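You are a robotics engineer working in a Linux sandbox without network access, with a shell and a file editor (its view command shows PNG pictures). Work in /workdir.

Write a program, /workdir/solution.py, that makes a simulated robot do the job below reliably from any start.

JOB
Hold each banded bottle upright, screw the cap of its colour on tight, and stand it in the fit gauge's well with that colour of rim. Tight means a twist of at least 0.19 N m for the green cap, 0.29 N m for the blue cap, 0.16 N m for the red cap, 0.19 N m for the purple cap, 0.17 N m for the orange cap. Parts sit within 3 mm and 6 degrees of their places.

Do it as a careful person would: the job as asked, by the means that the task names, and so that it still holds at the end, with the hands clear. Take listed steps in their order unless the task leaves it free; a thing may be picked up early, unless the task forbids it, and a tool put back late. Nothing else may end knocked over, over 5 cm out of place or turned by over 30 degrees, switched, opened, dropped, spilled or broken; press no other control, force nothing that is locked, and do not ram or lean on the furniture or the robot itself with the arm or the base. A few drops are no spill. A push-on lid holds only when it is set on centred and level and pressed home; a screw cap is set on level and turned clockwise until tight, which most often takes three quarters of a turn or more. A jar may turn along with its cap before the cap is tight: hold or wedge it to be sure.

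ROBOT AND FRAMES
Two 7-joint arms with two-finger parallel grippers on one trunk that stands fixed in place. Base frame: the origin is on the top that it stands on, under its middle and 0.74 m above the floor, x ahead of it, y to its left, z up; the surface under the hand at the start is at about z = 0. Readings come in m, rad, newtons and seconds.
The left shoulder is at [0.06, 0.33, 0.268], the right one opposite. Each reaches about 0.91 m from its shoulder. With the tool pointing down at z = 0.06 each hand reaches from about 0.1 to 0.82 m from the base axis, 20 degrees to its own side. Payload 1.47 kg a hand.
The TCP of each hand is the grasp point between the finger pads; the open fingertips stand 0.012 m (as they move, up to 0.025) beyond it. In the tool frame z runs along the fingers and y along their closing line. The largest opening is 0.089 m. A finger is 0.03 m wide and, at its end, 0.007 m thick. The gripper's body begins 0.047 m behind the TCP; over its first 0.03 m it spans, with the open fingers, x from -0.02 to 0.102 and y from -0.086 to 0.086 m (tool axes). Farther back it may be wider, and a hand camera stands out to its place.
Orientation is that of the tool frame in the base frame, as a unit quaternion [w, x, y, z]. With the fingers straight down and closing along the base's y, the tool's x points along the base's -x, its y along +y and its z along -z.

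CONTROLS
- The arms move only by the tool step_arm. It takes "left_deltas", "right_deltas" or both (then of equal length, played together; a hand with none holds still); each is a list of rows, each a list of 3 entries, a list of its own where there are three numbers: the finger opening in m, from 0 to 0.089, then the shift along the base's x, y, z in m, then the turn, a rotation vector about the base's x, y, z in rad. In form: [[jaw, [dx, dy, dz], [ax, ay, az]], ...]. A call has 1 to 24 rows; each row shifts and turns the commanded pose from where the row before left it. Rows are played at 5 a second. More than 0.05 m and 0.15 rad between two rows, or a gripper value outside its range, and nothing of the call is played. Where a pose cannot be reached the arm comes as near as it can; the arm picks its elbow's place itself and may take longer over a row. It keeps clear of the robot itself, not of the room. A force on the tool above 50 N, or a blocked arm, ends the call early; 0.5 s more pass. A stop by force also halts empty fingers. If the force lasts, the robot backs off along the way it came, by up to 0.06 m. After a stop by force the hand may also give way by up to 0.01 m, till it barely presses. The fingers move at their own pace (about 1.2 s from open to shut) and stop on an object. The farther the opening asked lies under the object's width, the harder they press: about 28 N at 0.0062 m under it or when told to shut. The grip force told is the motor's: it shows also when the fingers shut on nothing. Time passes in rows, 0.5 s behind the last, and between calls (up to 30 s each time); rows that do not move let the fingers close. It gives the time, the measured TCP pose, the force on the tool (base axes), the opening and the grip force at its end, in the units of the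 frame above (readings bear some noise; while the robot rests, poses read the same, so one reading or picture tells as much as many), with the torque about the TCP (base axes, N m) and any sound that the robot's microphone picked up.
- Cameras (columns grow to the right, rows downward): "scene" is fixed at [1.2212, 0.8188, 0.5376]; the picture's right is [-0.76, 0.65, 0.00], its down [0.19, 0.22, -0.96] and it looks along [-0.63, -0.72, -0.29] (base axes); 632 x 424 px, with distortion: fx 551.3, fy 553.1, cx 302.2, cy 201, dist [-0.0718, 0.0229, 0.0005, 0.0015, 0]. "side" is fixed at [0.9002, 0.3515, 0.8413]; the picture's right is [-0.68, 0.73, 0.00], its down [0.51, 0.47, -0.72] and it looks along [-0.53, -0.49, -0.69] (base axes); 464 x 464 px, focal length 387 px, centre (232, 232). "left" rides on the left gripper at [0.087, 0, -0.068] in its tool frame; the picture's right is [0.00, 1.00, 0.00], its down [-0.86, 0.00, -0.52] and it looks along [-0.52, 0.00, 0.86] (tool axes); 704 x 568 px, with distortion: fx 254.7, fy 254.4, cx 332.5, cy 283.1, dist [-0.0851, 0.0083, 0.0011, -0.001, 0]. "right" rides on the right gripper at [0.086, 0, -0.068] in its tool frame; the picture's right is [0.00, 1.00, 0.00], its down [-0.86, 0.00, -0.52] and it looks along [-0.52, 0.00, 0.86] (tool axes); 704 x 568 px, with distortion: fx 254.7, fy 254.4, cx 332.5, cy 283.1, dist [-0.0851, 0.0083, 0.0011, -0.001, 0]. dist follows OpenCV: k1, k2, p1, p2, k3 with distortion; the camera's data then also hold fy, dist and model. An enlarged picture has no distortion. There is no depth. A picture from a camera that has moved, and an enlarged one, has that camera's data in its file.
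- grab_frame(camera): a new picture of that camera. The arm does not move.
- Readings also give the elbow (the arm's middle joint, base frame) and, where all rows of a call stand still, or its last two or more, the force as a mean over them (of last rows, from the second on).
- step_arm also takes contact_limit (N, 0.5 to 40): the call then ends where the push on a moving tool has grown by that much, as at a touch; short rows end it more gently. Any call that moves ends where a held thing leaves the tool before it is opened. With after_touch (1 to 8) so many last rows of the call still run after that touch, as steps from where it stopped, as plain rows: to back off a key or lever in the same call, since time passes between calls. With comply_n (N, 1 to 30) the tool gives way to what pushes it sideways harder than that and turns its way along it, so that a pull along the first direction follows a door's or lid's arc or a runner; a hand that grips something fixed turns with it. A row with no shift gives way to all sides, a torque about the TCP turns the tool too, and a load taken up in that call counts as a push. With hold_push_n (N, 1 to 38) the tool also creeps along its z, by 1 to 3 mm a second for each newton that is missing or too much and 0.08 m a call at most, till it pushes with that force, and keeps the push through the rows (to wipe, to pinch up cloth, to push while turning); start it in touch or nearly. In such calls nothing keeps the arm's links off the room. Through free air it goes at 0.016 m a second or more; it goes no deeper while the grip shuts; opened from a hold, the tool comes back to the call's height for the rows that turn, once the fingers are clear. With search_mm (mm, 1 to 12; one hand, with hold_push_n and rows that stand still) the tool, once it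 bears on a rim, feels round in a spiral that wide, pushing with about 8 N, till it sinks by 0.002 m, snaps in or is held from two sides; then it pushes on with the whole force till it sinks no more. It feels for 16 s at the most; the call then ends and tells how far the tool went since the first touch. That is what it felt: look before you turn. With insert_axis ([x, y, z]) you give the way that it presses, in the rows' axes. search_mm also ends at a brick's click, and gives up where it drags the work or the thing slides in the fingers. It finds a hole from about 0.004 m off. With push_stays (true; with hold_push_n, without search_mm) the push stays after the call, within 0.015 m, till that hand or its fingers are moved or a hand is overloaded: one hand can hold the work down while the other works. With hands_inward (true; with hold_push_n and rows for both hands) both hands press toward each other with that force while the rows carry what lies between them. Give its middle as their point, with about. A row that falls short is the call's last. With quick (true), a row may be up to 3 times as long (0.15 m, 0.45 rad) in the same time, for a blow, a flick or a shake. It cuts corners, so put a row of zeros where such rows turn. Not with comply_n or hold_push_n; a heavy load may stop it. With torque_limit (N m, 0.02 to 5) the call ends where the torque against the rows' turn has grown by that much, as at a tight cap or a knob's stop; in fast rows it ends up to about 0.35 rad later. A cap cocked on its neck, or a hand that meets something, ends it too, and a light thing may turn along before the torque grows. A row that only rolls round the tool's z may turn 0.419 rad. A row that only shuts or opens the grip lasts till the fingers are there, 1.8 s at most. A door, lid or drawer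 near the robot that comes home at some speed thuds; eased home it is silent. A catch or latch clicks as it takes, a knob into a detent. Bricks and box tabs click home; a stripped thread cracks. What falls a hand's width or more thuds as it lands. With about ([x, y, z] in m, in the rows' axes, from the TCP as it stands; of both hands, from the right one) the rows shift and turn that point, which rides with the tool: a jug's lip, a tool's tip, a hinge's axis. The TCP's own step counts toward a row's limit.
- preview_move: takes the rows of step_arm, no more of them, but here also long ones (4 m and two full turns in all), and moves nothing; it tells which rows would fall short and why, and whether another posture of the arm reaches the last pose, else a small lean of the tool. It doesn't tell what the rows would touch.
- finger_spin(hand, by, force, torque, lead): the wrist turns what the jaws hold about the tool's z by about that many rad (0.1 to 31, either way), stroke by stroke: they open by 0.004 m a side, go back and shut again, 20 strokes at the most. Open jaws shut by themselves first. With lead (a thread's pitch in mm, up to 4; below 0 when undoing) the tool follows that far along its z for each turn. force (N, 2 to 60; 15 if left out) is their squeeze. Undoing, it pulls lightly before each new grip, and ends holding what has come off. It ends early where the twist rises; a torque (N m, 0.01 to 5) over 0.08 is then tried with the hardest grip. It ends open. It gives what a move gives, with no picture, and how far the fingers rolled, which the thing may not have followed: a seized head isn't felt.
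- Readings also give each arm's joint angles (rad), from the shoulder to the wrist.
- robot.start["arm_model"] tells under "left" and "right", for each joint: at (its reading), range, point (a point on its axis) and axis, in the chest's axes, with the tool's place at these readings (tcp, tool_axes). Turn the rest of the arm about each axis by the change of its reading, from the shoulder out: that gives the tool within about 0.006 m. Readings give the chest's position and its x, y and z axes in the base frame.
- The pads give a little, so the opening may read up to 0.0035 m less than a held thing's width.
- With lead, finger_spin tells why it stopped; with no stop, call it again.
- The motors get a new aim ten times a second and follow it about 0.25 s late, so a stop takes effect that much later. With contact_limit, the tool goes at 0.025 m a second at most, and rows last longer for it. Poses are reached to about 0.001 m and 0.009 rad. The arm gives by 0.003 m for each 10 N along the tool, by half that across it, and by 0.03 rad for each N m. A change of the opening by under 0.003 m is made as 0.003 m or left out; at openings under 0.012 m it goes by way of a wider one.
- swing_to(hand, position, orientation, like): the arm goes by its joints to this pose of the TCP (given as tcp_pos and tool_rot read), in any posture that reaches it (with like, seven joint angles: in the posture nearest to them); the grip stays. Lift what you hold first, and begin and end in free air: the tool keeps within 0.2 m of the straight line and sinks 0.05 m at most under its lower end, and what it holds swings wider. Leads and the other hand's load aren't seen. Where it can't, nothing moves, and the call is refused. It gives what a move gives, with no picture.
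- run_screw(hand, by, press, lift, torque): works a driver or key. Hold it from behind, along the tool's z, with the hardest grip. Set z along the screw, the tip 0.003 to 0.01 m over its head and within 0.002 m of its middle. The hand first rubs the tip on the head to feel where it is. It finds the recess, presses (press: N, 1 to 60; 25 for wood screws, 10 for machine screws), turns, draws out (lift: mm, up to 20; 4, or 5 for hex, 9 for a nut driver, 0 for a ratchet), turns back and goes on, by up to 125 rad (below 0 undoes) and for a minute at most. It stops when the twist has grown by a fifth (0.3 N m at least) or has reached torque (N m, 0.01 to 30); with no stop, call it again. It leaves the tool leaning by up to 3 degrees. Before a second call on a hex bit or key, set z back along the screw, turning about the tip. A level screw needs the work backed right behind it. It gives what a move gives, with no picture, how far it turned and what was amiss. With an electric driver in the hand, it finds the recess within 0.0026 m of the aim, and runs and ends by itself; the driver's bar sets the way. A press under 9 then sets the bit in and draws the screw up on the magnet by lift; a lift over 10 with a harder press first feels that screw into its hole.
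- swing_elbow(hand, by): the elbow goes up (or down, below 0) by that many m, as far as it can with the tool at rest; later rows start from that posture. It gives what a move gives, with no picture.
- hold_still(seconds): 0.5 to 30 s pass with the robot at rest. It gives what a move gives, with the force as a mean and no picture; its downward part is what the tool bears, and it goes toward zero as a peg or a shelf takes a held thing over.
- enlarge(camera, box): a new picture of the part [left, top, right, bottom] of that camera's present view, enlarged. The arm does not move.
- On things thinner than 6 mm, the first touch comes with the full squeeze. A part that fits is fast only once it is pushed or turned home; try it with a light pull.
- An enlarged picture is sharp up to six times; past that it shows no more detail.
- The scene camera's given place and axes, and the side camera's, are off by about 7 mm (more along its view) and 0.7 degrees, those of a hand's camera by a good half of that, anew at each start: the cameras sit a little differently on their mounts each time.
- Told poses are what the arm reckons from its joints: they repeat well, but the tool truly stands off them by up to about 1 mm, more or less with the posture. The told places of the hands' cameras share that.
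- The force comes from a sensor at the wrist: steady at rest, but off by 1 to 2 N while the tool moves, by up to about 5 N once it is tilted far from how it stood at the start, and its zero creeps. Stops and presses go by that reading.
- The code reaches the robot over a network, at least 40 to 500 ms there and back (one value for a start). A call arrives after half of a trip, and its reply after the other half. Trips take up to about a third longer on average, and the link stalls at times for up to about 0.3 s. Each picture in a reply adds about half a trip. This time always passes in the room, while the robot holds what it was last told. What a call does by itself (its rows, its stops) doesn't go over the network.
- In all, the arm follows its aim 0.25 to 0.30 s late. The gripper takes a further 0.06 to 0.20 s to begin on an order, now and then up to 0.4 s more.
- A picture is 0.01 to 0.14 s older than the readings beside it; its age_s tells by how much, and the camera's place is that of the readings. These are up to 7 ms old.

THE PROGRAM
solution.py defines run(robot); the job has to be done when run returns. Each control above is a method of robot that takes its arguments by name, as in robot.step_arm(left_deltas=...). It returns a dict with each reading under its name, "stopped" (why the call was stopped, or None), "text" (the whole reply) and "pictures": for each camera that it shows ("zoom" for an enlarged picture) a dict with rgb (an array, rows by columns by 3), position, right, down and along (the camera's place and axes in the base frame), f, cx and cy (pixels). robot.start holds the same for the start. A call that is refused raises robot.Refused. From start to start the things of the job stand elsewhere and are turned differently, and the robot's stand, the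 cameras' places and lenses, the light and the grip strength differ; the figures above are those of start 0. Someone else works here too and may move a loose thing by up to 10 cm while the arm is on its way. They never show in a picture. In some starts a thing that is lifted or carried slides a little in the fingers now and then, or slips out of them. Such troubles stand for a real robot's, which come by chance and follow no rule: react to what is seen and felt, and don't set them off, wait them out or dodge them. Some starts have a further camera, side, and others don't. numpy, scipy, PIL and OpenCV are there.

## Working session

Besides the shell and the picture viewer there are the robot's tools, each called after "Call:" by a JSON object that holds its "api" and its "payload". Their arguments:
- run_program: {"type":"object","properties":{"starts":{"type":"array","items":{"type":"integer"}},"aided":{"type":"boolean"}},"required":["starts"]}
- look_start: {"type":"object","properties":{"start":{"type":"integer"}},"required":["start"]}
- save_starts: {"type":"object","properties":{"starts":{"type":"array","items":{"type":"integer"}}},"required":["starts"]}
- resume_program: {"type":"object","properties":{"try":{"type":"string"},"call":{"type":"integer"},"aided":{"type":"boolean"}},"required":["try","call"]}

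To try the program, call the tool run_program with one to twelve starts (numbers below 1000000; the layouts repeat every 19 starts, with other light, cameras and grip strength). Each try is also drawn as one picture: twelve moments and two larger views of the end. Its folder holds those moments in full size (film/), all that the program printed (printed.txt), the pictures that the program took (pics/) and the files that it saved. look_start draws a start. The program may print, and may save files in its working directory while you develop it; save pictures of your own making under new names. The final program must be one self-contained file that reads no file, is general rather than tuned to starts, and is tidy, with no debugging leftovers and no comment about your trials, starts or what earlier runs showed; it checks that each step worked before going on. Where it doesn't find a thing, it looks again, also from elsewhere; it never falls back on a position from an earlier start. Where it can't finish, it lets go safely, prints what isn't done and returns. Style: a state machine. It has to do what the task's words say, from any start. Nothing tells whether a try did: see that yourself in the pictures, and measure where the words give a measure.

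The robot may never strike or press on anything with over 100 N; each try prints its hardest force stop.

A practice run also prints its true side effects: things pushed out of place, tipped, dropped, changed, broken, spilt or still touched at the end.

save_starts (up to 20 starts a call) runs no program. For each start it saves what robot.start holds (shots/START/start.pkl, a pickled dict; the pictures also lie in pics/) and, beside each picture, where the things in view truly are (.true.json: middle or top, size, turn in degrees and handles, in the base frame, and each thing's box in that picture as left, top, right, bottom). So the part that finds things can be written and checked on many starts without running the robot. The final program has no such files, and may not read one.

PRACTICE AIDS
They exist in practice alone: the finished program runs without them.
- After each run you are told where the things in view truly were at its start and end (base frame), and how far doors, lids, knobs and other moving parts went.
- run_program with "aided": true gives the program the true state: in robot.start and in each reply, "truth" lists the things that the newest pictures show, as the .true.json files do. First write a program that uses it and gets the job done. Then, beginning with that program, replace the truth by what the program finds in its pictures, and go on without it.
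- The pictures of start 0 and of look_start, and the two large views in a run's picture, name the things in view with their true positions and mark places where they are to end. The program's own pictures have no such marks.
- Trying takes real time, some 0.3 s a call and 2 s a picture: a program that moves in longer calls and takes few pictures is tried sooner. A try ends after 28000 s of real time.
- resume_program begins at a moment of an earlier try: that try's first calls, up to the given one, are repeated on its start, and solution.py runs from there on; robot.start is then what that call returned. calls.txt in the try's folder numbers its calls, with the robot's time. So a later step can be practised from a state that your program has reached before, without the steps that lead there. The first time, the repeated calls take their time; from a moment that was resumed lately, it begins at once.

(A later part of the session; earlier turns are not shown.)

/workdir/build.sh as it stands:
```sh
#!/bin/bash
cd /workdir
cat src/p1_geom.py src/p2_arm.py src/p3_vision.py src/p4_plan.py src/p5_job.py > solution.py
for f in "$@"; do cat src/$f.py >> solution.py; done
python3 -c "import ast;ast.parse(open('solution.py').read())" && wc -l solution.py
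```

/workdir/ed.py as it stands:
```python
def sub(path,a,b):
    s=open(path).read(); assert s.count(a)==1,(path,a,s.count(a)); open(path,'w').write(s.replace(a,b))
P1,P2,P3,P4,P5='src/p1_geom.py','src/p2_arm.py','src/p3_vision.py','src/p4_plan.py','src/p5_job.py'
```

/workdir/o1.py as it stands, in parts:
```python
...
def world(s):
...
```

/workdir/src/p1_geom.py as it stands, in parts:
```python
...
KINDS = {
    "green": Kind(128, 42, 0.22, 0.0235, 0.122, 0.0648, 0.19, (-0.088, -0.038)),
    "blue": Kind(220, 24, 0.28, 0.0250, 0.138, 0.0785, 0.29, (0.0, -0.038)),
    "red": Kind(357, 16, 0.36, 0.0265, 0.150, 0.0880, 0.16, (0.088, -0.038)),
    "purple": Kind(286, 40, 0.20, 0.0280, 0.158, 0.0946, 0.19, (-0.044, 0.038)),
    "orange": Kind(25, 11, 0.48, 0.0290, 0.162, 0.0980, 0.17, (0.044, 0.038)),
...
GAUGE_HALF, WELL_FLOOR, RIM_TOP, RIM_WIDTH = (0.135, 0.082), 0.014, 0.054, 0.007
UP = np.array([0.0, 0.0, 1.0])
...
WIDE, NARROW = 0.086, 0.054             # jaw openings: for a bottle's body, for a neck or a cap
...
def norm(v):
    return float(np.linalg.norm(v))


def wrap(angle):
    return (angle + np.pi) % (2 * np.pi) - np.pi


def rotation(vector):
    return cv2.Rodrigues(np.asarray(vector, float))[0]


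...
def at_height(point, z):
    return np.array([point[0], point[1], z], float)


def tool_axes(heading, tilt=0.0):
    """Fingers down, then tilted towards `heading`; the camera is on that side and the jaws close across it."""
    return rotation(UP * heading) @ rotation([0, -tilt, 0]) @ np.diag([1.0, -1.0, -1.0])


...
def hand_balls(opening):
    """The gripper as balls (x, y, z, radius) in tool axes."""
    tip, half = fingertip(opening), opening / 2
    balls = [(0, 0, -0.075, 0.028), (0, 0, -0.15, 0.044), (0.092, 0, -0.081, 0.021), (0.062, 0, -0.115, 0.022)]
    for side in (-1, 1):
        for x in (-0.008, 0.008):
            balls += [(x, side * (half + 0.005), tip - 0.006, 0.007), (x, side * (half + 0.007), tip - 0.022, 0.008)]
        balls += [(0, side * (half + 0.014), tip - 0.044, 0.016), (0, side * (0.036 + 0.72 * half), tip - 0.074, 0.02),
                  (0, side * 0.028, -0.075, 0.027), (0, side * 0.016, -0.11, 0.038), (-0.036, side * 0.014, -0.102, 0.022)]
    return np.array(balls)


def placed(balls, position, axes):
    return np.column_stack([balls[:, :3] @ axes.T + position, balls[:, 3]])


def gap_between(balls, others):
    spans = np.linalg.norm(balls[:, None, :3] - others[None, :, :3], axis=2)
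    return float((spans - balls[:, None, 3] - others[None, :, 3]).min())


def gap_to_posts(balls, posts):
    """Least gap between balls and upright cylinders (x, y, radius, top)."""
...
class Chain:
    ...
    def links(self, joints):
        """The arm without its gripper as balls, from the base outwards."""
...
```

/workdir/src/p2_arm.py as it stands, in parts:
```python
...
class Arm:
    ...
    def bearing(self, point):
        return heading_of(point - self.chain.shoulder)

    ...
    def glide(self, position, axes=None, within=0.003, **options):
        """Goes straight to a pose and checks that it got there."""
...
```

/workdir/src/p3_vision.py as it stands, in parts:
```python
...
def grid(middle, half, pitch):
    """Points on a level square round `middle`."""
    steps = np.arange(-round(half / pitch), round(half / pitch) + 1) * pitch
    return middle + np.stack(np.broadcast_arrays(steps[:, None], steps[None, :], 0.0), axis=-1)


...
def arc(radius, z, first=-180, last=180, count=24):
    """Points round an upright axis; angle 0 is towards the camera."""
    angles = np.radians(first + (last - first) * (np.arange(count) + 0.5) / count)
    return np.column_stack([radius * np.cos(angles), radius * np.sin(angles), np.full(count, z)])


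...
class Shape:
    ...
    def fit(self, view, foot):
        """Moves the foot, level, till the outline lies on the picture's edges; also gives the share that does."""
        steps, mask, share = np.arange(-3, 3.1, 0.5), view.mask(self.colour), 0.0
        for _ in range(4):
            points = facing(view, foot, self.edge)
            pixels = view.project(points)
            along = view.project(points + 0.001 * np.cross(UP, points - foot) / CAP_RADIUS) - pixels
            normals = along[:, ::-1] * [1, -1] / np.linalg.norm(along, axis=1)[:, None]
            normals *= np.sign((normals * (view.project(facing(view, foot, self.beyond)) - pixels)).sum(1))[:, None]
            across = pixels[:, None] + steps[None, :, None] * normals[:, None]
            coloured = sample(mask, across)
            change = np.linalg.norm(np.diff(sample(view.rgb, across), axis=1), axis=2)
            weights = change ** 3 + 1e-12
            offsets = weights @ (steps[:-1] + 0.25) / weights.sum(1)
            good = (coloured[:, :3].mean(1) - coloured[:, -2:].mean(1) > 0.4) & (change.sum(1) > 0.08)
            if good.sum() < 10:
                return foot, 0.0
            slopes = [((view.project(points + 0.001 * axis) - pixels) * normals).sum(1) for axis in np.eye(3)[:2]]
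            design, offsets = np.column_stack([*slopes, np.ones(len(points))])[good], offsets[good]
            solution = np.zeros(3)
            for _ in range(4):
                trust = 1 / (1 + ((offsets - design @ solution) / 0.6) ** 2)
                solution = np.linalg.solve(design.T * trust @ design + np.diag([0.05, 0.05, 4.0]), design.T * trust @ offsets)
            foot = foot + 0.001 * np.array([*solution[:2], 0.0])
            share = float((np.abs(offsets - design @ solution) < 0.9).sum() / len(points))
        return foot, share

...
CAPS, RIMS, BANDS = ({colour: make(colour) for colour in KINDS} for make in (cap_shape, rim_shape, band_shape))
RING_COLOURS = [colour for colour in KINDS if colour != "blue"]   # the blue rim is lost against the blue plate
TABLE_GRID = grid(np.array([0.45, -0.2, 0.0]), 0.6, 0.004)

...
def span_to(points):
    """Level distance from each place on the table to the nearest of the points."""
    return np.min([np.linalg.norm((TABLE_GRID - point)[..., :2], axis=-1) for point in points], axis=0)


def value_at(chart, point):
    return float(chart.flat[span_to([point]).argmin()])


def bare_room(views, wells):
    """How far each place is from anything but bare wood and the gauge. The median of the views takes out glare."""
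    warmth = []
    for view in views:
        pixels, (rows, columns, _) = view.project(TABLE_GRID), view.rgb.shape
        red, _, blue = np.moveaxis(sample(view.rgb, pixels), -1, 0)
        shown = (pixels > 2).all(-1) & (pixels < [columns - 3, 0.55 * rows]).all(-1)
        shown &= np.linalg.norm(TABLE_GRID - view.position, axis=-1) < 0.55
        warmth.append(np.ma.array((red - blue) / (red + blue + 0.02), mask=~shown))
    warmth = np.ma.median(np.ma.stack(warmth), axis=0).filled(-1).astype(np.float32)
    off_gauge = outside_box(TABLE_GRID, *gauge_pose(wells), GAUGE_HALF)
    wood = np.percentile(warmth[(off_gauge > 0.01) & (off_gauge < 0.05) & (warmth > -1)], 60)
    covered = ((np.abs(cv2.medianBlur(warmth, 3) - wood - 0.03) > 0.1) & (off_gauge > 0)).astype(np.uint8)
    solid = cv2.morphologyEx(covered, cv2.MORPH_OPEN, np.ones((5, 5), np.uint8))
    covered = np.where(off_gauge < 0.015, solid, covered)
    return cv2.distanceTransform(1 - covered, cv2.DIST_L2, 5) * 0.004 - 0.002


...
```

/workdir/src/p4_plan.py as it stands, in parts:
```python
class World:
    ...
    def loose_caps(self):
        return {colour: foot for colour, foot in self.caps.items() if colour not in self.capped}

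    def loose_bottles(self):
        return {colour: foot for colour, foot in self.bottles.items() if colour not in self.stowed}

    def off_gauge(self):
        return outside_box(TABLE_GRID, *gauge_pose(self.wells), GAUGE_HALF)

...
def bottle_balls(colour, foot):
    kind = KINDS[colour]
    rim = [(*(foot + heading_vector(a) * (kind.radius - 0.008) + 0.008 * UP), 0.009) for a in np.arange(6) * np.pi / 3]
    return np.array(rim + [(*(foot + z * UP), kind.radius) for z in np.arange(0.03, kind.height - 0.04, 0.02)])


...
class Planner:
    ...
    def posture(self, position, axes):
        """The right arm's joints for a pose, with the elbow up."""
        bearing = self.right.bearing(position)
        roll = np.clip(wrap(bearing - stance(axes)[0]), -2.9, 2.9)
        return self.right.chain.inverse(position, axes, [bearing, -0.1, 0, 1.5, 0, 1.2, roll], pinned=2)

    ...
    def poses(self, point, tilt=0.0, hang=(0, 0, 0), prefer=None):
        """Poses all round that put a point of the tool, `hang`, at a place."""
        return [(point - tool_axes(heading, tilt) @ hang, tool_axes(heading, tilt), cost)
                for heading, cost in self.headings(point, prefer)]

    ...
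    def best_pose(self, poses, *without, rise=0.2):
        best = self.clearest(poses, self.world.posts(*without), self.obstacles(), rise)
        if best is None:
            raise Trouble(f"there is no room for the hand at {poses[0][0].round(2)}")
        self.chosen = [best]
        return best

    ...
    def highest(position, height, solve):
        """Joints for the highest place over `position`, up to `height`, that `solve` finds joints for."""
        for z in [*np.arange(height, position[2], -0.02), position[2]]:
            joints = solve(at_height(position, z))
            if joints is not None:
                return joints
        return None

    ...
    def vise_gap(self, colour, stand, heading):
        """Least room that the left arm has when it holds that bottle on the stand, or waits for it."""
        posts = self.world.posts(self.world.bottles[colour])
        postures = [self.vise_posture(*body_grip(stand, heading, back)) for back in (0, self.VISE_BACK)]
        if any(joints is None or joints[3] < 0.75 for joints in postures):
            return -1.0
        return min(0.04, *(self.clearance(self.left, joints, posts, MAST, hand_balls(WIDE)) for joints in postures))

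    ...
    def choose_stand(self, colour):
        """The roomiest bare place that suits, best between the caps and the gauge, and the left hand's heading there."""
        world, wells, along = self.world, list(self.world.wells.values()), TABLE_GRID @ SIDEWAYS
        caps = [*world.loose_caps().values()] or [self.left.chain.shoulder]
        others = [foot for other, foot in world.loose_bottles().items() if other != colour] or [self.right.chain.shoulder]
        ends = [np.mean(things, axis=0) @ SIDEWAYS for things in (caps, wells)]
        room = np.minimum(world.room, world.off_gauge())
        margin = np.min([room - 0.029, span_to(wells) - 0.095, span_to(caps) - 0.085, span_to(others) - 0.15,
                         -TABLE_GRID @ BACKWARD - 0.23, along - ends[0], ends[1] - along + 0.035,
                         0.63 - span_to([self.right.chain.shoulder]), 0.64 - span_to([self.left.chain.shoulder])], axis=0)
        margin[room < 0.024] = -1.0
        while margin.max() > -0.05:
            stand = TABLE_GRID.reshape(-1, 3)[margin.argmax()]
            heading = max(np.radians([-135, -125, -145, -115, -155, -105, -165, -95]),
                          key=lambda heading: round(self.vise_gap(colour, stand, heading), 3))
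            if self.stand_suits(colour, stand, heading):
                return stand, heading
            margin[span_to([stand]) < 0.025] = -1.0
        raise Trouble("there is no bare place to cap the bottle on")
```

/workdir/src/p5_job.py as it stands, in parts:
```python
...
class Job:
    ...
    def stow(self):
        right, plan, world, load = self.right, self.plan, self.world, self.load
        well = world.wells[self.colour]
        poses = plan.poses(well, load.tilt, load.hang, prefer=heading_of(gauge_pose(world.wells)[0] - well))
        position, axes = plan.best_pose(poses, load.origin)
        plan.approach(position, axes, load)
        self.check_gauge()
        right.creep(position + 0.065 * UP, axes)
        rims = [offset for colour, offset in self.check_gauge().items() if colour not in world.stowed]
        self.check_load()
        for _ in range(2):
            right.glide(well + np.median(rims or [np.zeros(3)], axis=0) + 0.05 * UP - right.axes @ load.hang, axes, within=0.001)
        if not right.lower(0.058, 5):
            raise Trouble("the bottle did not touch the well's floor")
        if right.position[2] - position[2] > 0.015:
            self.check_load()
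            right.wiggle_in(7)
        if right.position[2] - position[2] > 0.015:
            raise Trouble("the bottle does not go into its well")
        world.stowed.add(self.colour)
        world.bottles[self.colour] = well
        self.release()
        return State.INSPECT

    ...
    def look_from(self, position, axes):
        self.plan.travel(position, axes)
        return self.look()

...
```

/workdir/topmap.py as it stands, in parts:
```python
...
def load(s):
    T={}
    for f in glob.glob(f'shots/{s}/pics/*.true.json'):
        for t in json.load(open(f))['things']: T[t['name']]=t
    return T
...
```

```bash
cd /workdir && awk 'length>120 {print FILENAME":"FNR": "$0}' src/p*.py
```

```text
src/p1_geom.py:106:                   (0, side * 0.028, -0.075, 0.027), (0, side * 0.016, -0.11, 0.038), (-0.036, side * 0.014, -0.102, 0.022)]
src/p3_vision.py:130:                 solution = np.linalg.solve(design.T * trust @ design + np.diag([0.05, 0.05, 4.0]), design.T * trust @ offsets)
src/p3_vision.py:156:                  [arc(outer + 0.004, low, -90, 90, 8), arc(outer + 0.004, top, 90, 270, 8), arc(inner - 0.005, low, count=16)],
src/p3_vision.py:193:     return {colour: at_height(middle, WELL_FLOOR) + rotation(heading * UP) @ [*kind.well, 0] for colour, kind in KINDS.items()}
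src/p3_vision.py:236:         total = sum(np.roll(maps[colour], -np.round(offsets[colour][:2] / 0.004).astype(int), (0, 1)) for colour in maps)
src/p3_vision.py:305:         result = least_squares(misfit, np.r_[mount, np.zeros(2 * len(marks))], loss="soft_l1", f_scale=0.4, x_scale=0.001)
src/p4_plan.py:100:         return min(gap_to_posts(bulk, posts), gap_between(bulk, balls), gap_between(end, links[:9]) - self.MARGIN, behind)
src/p4_plan.py:122:         return [(heading, 0.002 * abs(wrap(heading - prefer))) for heading in bearing + np.radians(np.arange(-150, 151, 15))]
src/p4_plan.py:162:             cost += 0.02 * sum(norm(position - place) < 0.02 and norm(axes - turn) < 0.8 for place, turn in self.shunned)
src/p4_plan.py:198:             first, last = arm.joints if first is None else first, self.highest(position, height, lambda at: self.posture(at, axes))
src/p4_plan.py:236:         turning = np.vstack([placed(hand_balls(NARROW), mouth + 0.007 * UP, tool_axes(a)) for a in np.arange(12) * np.pi / 6])
src/p4_plan.py:237:         if min(value_at(np.minimum(world.room, world.off_gauge()), stand) - 0.022, self.vise_gap(colour, stand, heading),
src/p4_plan.py:247:         """The roomiest bare place that suits, best between the caps and the gauge, and the left hand's heading there."""
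src/p4_plan.py:250:         others = [foot for other, foot in world.loose_bottles().items() if other != colour] or [self.right.chain.shoulder]
src/p4_plan.py:255:                          0.63 - span_to([self.right.chain.shoulder]), 0.64 - span_to([self.left.chain.shoulder])], axis=0)
src/p5_job.py:65:                 print(f"NOT DONE: the {colour} bottle is {'not in its well' if colour in self.twists else 'not capped'}")
src/p5_job.py:275:             right.glide(well + np.median(rims or [np.zeros(3)], axis=0) + 0.05 * UP - right.axes @ load.hang, axes, within=0.001)
src/p5_job.py:304:         """Goes on from what the hands are found to hold. After a step's third failure all is put down and surveyed anew."""
src/p5_job.py:354:         lookouts = self.LOOKOUTS if first is None else sorted(self.LOOKOUTS, key=lambda at: abs(np.radians(at[0]) - first))
src/p5_job.py:363:         return self.look_from(*self.plan.best_pose(self.plan.poses(point, prefer=self.right.bearing(point) + askew), rise=0))
src/p5_job.py:393:         for things, loose, shapes in ((world.bottles, world.loose_bottles(), BANDS), (world.caps, world.loose_caps(), CAPS)):
src/p5_job.py:401:         """How far off their places the gauge's marks show, by colour. If it stands elsewhere, that is noted and raised."""
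```

```bash
cd /workdir && python3 - <<'EOF'
from ed import *
sub(P1,'''        balls += [(0, side * (half + 0.014), tip - 0.044, 0.016), (0, side * (0.036 + 0.72 * half), tip - 0.074, 0.02),
                  (0, side * 0.028, -0.075, 0.027), (0, side * 0.016, -0.11, 0.038), (-0.036, side * 0.014, -0.102, 0.022)]
''','''        balls += [(0, side * (half + 0.014), tip - 0.044, 0.016), (0, side * (0.036 + 0.72 * half), tip - 0.074, 0.02),
                  (0, side * 0.028, -0.075, 0.027), (0, side * 0.016, -0.11, 0.038),
                  (-0.036, side * 0.014, -0.102, 0.022)]
''')
sub(P3,'''                trust = 1 / (1 + ((offsets - design @ solution) / 0.6) ** 2)
                solution = np.linalg.solve(design.T * trust @ design + np.diag([0.05, 0.05, 4.0]), design.T * trust @ offsets)
''','''                weighted = design.T / (1 + ((offsets - design @ solution) / 0.6) ** 2)
                solution = np.linalg.solve(weighted @ design + np.diag([0.05, 0.05, 4.0]), weighted @ offsets)
''')
sub(P3,'''                 [arc(outer + 0.004, low, -90, 90, 8), arc(outer + 0.004, top, 90, 270, 8), arc(inner - 0.005, low, count=16)],
''','''                 [arc(outer + 0.004, low, -90, 90, 8), arc(outer + 0.004, top, 90, 270, 8),
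                  arc(inner - 0.005, low, count=16)],
''')
sub(P3,'''    return {colour: at_height(middle, WELL_FLOOR) + rotation(heading * UP) @ [*kind.well, 0] for colour, kind in KINDS.items()}
''','''    middle, turn = at_height(middle, WELL_FLOOR), rotation(heading * UP)
    return {colour: middle + turn @ [*kind.well, 0] for colour, kind in KINDS.items()}
''')
sub(P3,'''        total = sum(np.roll(maps[colour], -np.round(offsets[colour][:2] / 0.004).astype(int), (0, 1)) for colour in maps)
''','''        total = sum(np.roll(chart, -np.round(offsets[colour][:2] / TABLE_PITCH).astype(int), (0, 1))
                    for colour, chart in maps.items())
''')
sub(P3,'''TABLE_GRID = grid(np.array([0.45, -0.2, 0.0]), 0.6, 0.004)''','''TABLE_PITCH = 0.004
TABLE_GRID = grid(np.array([0.45, -0.2, 0.0]), 0.6, TABLE_PITCH)''')
sub(P3,'''cv2.distanceTransform(1 - covered, cv2.DIST_L2, 5) * 0.004 - 0.002''','''(cv2.distanceTransform(1 - covered, cv2.DIST_L2, 5) - 0.5) * TABLE_PITCH''')
sub(P3,'''        result = least_squares(misfit, np.r_[mount, np.zeros(2 * len(marks))], loss="soft_l1", f_scale=0.4, x_scale=0.001)
''','''        guess = np.r_[mount, np.zeros(2 * len(marks))]
        result = least_squares(misfit, guess, loss="soft_l1", f_scale=0.4, x_scale=0.001)
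''')
sub(P4,'''        return min(gap_to_posts(bulk, posts), gap_between(bulk, balls), gap_between(end, links[:9]) - self.MARGIN, behind)
''','''        own = gap_between(end, links[:9]) - self.MARGIN
        return min(gap_to_posts(bulk, posts), gap_between(bulk, balls), own, behind)
''')
sub(P4,'''        return [(heading, 0.002 * abs(wrap(heading - prefer))) for heading in bearing + np.radians(np.arange(-150, 151, 15))]
''','''        return [(heading, 0.002 * abs(wrap(heading - prefer)))
                for heading in bearing + np.radians(np.arange(-150, 151, 15))]
''')
sub(P4,'''            cost += 0.02 * sum(norm(position - place) < 0.02 and norm(axes - turn) < 0.8 for place, turn in self.shunned)
''','''            cost += 0.02 * sum(norm(position - at) < 0.02 and norm(axes - turn) < 0.8 for at, turn in self.shunned)
''')
sub(P4,'''            first, last = arm.joints if first is None else first, self.highest(position, height, lambda at: self.posture(at, axes))
''','''            first = arm.joints if first is None else first
            last = self.highest(position, height, lambda at: self.posture(at, axes))
''')
sub(P4,'''        turning = np.vstack([placed(hand_balls(NARROW), mouth + 0.007 * UP, tool_axes(a)) for a in np.arange(12) * np.pi / 6])
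        if min(value_at(np.minimum(world.room, world.off_gauge()), stand) - 0.022, self.vise_gap(colour, stand, heading),
               gap_to_posts(np.vstack([turning, bottle_balls(colour, stand)]), posts)) <= 0:
            return False
''','''        turning = [placed(hand_balls(NARROW), mouth + 0.007 * UP, tool_axes(a)) for a in np.arange(12) * np.pi / 6]
        if (value_at(np.minimum(world.room, world.off_gauge()), stand) <= 0.022
                or self.vise_gap(colour, stand, heading) <= 0
                or gap_to_posts(np.vstack([*turning, bottle_balls(colour, stand)]), posts) <= 0):
            return False
''')
sub(P4,'''        """The roomiest bare place that suits, best between the caps and the gauge, and the left hand's heading there."""
''','''        """The roomiest bare place that suits, best between the caps and the gauge, and the left hand's heading."""
''')
sub(P4,'''        caps = [*world.loose_caps().values()] or [self.left.chain.shoulder]
        others = [foot for other, foot in world.loose_bottles().items() if other != colour] or [self.right.chain.shoulder]
''','''        left, right = [self.left.chain.shoulder], [self.right.chain.shoulder]
        caps = [*world.loose_caps().values()] or left
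        others = [foot for other, foot in world.loose_bottles().items() if other != colour] or right
''')
sub(P4,'''0.63 - span_to([self.right.chain.shoulder]), 0.64 - span_to([self.left.chain.shoulder])], axis=0)''','''0.63 - span_to(right), 0.64 - span_to(left)], axis=0)''')
sub(P5,'''            else:
                print(f"NOT DONE: the {colour} bottle is {'not in its well' if colour in self.twists else 'not capped'}")
''','''            elif colour in self.twists:
                print(f"NOT DONE: the {colour} bottle is capped but not in its well")
            else:
                print(f"NOT DONE: the {colour} bottle is neither capped tight nor in its well")
''')
sub(P5,'''        for _ in range(2):
            right.glide(well + np.median(rims or [np.zeros(3)], axis=0) + 0.05 * UP - right.axes @ load.hang, axes, within=0.001)
''','''        over_well = well + np.median(rims or [np.zeros(3)], axis=0) + 0.05 * UP
        for _ in range(2):
            right.glide(over_well - right.axes @ load.hang, axes, within=0.001)
''')
sub(P5,'''        """Goes on from what the hands are found to hold. After a step's third failure all is put down and surveyed anew."""
''','''        """Goes on from what the hands hold. After a step's third failure all is put down and surveyed anew."""
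''')
sub(P5,'''        lookouts = self.LOOKOUTS if first is None else sorted(self.LOOKOUTS, key=lambda at: abs(np.radians(at[0]) - first))
''','''        lookouts = sorted(self.LOOKOUTS, key=lambda lookout: 0 if first is None else abs(np.radians(lookout[0]) - first))
'''.replace('lookout[0]','at[0]').replace('lambda lookout','lambda at'))
sub(P5,'''        return self.look_from(*self.plan.best_pose(self.plan.poses(point, prefer=self.right.bearing(point) + askew), rise=0))
''','''        poses = self.plan.poses(point, prefer=self.right.bearing(point) + askew)
        return self.look_from(*self.plan.best_pose(poses, rise=0))
''')
sub(P5,'''        for things, loose, shapes in ((world.bottles, world.loose_bottles(), BANDS), (world.caps, world.loose_caps(), CAPS)):
''','''        for things, loose, shapes in ((world.bottles, world.loose_bottles(), BANDS),
                                      (world.caps, world.loose_caps(), CAPS)):
''')
sub(P5,'''        """How far off their places the gauge's marks show, by colour. If it stands elsewhere, that is noted and raised."""
''','''        """How far off their places the gauge's marks show, by colour. If it has moved, that is noted and raised."""
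''')
EOF
awk 'length>120 {print FILENAME":"FNR}' src/p*.py; ./build.sh dev_log; python3 - <<'EOF'
import ast,re,collections
src=''.join(open(f'/workdir/src/{p}.py').read() for p in('p1_geom','p2_arm','p3_vision','p4_plan','p5_job'))
t=ast.parse(src); names=set()
for n in ast.walk(t):
    if isinstance(n,(ast.FunctionDef,ast.ClassDef)): names.add(n.name)
    if isinstance(n,ast.Name) and isinstance(n.ctx,ast.Store): names.add(n.id)
    if isinstance(n,ast.alias): names.add(n.asname or n.name)
    if isinstance(n,ast.arg): names.add(n.arg)
print([n for n in names if len(re.findall(r'\b'+n+r'\b',src,re.I))<2])
for f in ast.walk(t):
    if isinstance(f,ast.FunctionDef):
        st={n.id for n in ast.walk(f) if isinstance(n,ast.Name) and isinstance(n.ctx,ast.Store)}|{a.arg for a in f.args.args}
        ld={n.id for n in ast.walk(f) if isinstance(n,ast.Name) and isinstance(n.ctx,ast.Load)}
        if st-ld-{'_'}: print(f.name,st-ld-{'_'})
EOF
```

```text
1473 solution.py
[]
stand_bottle {'right'}
```

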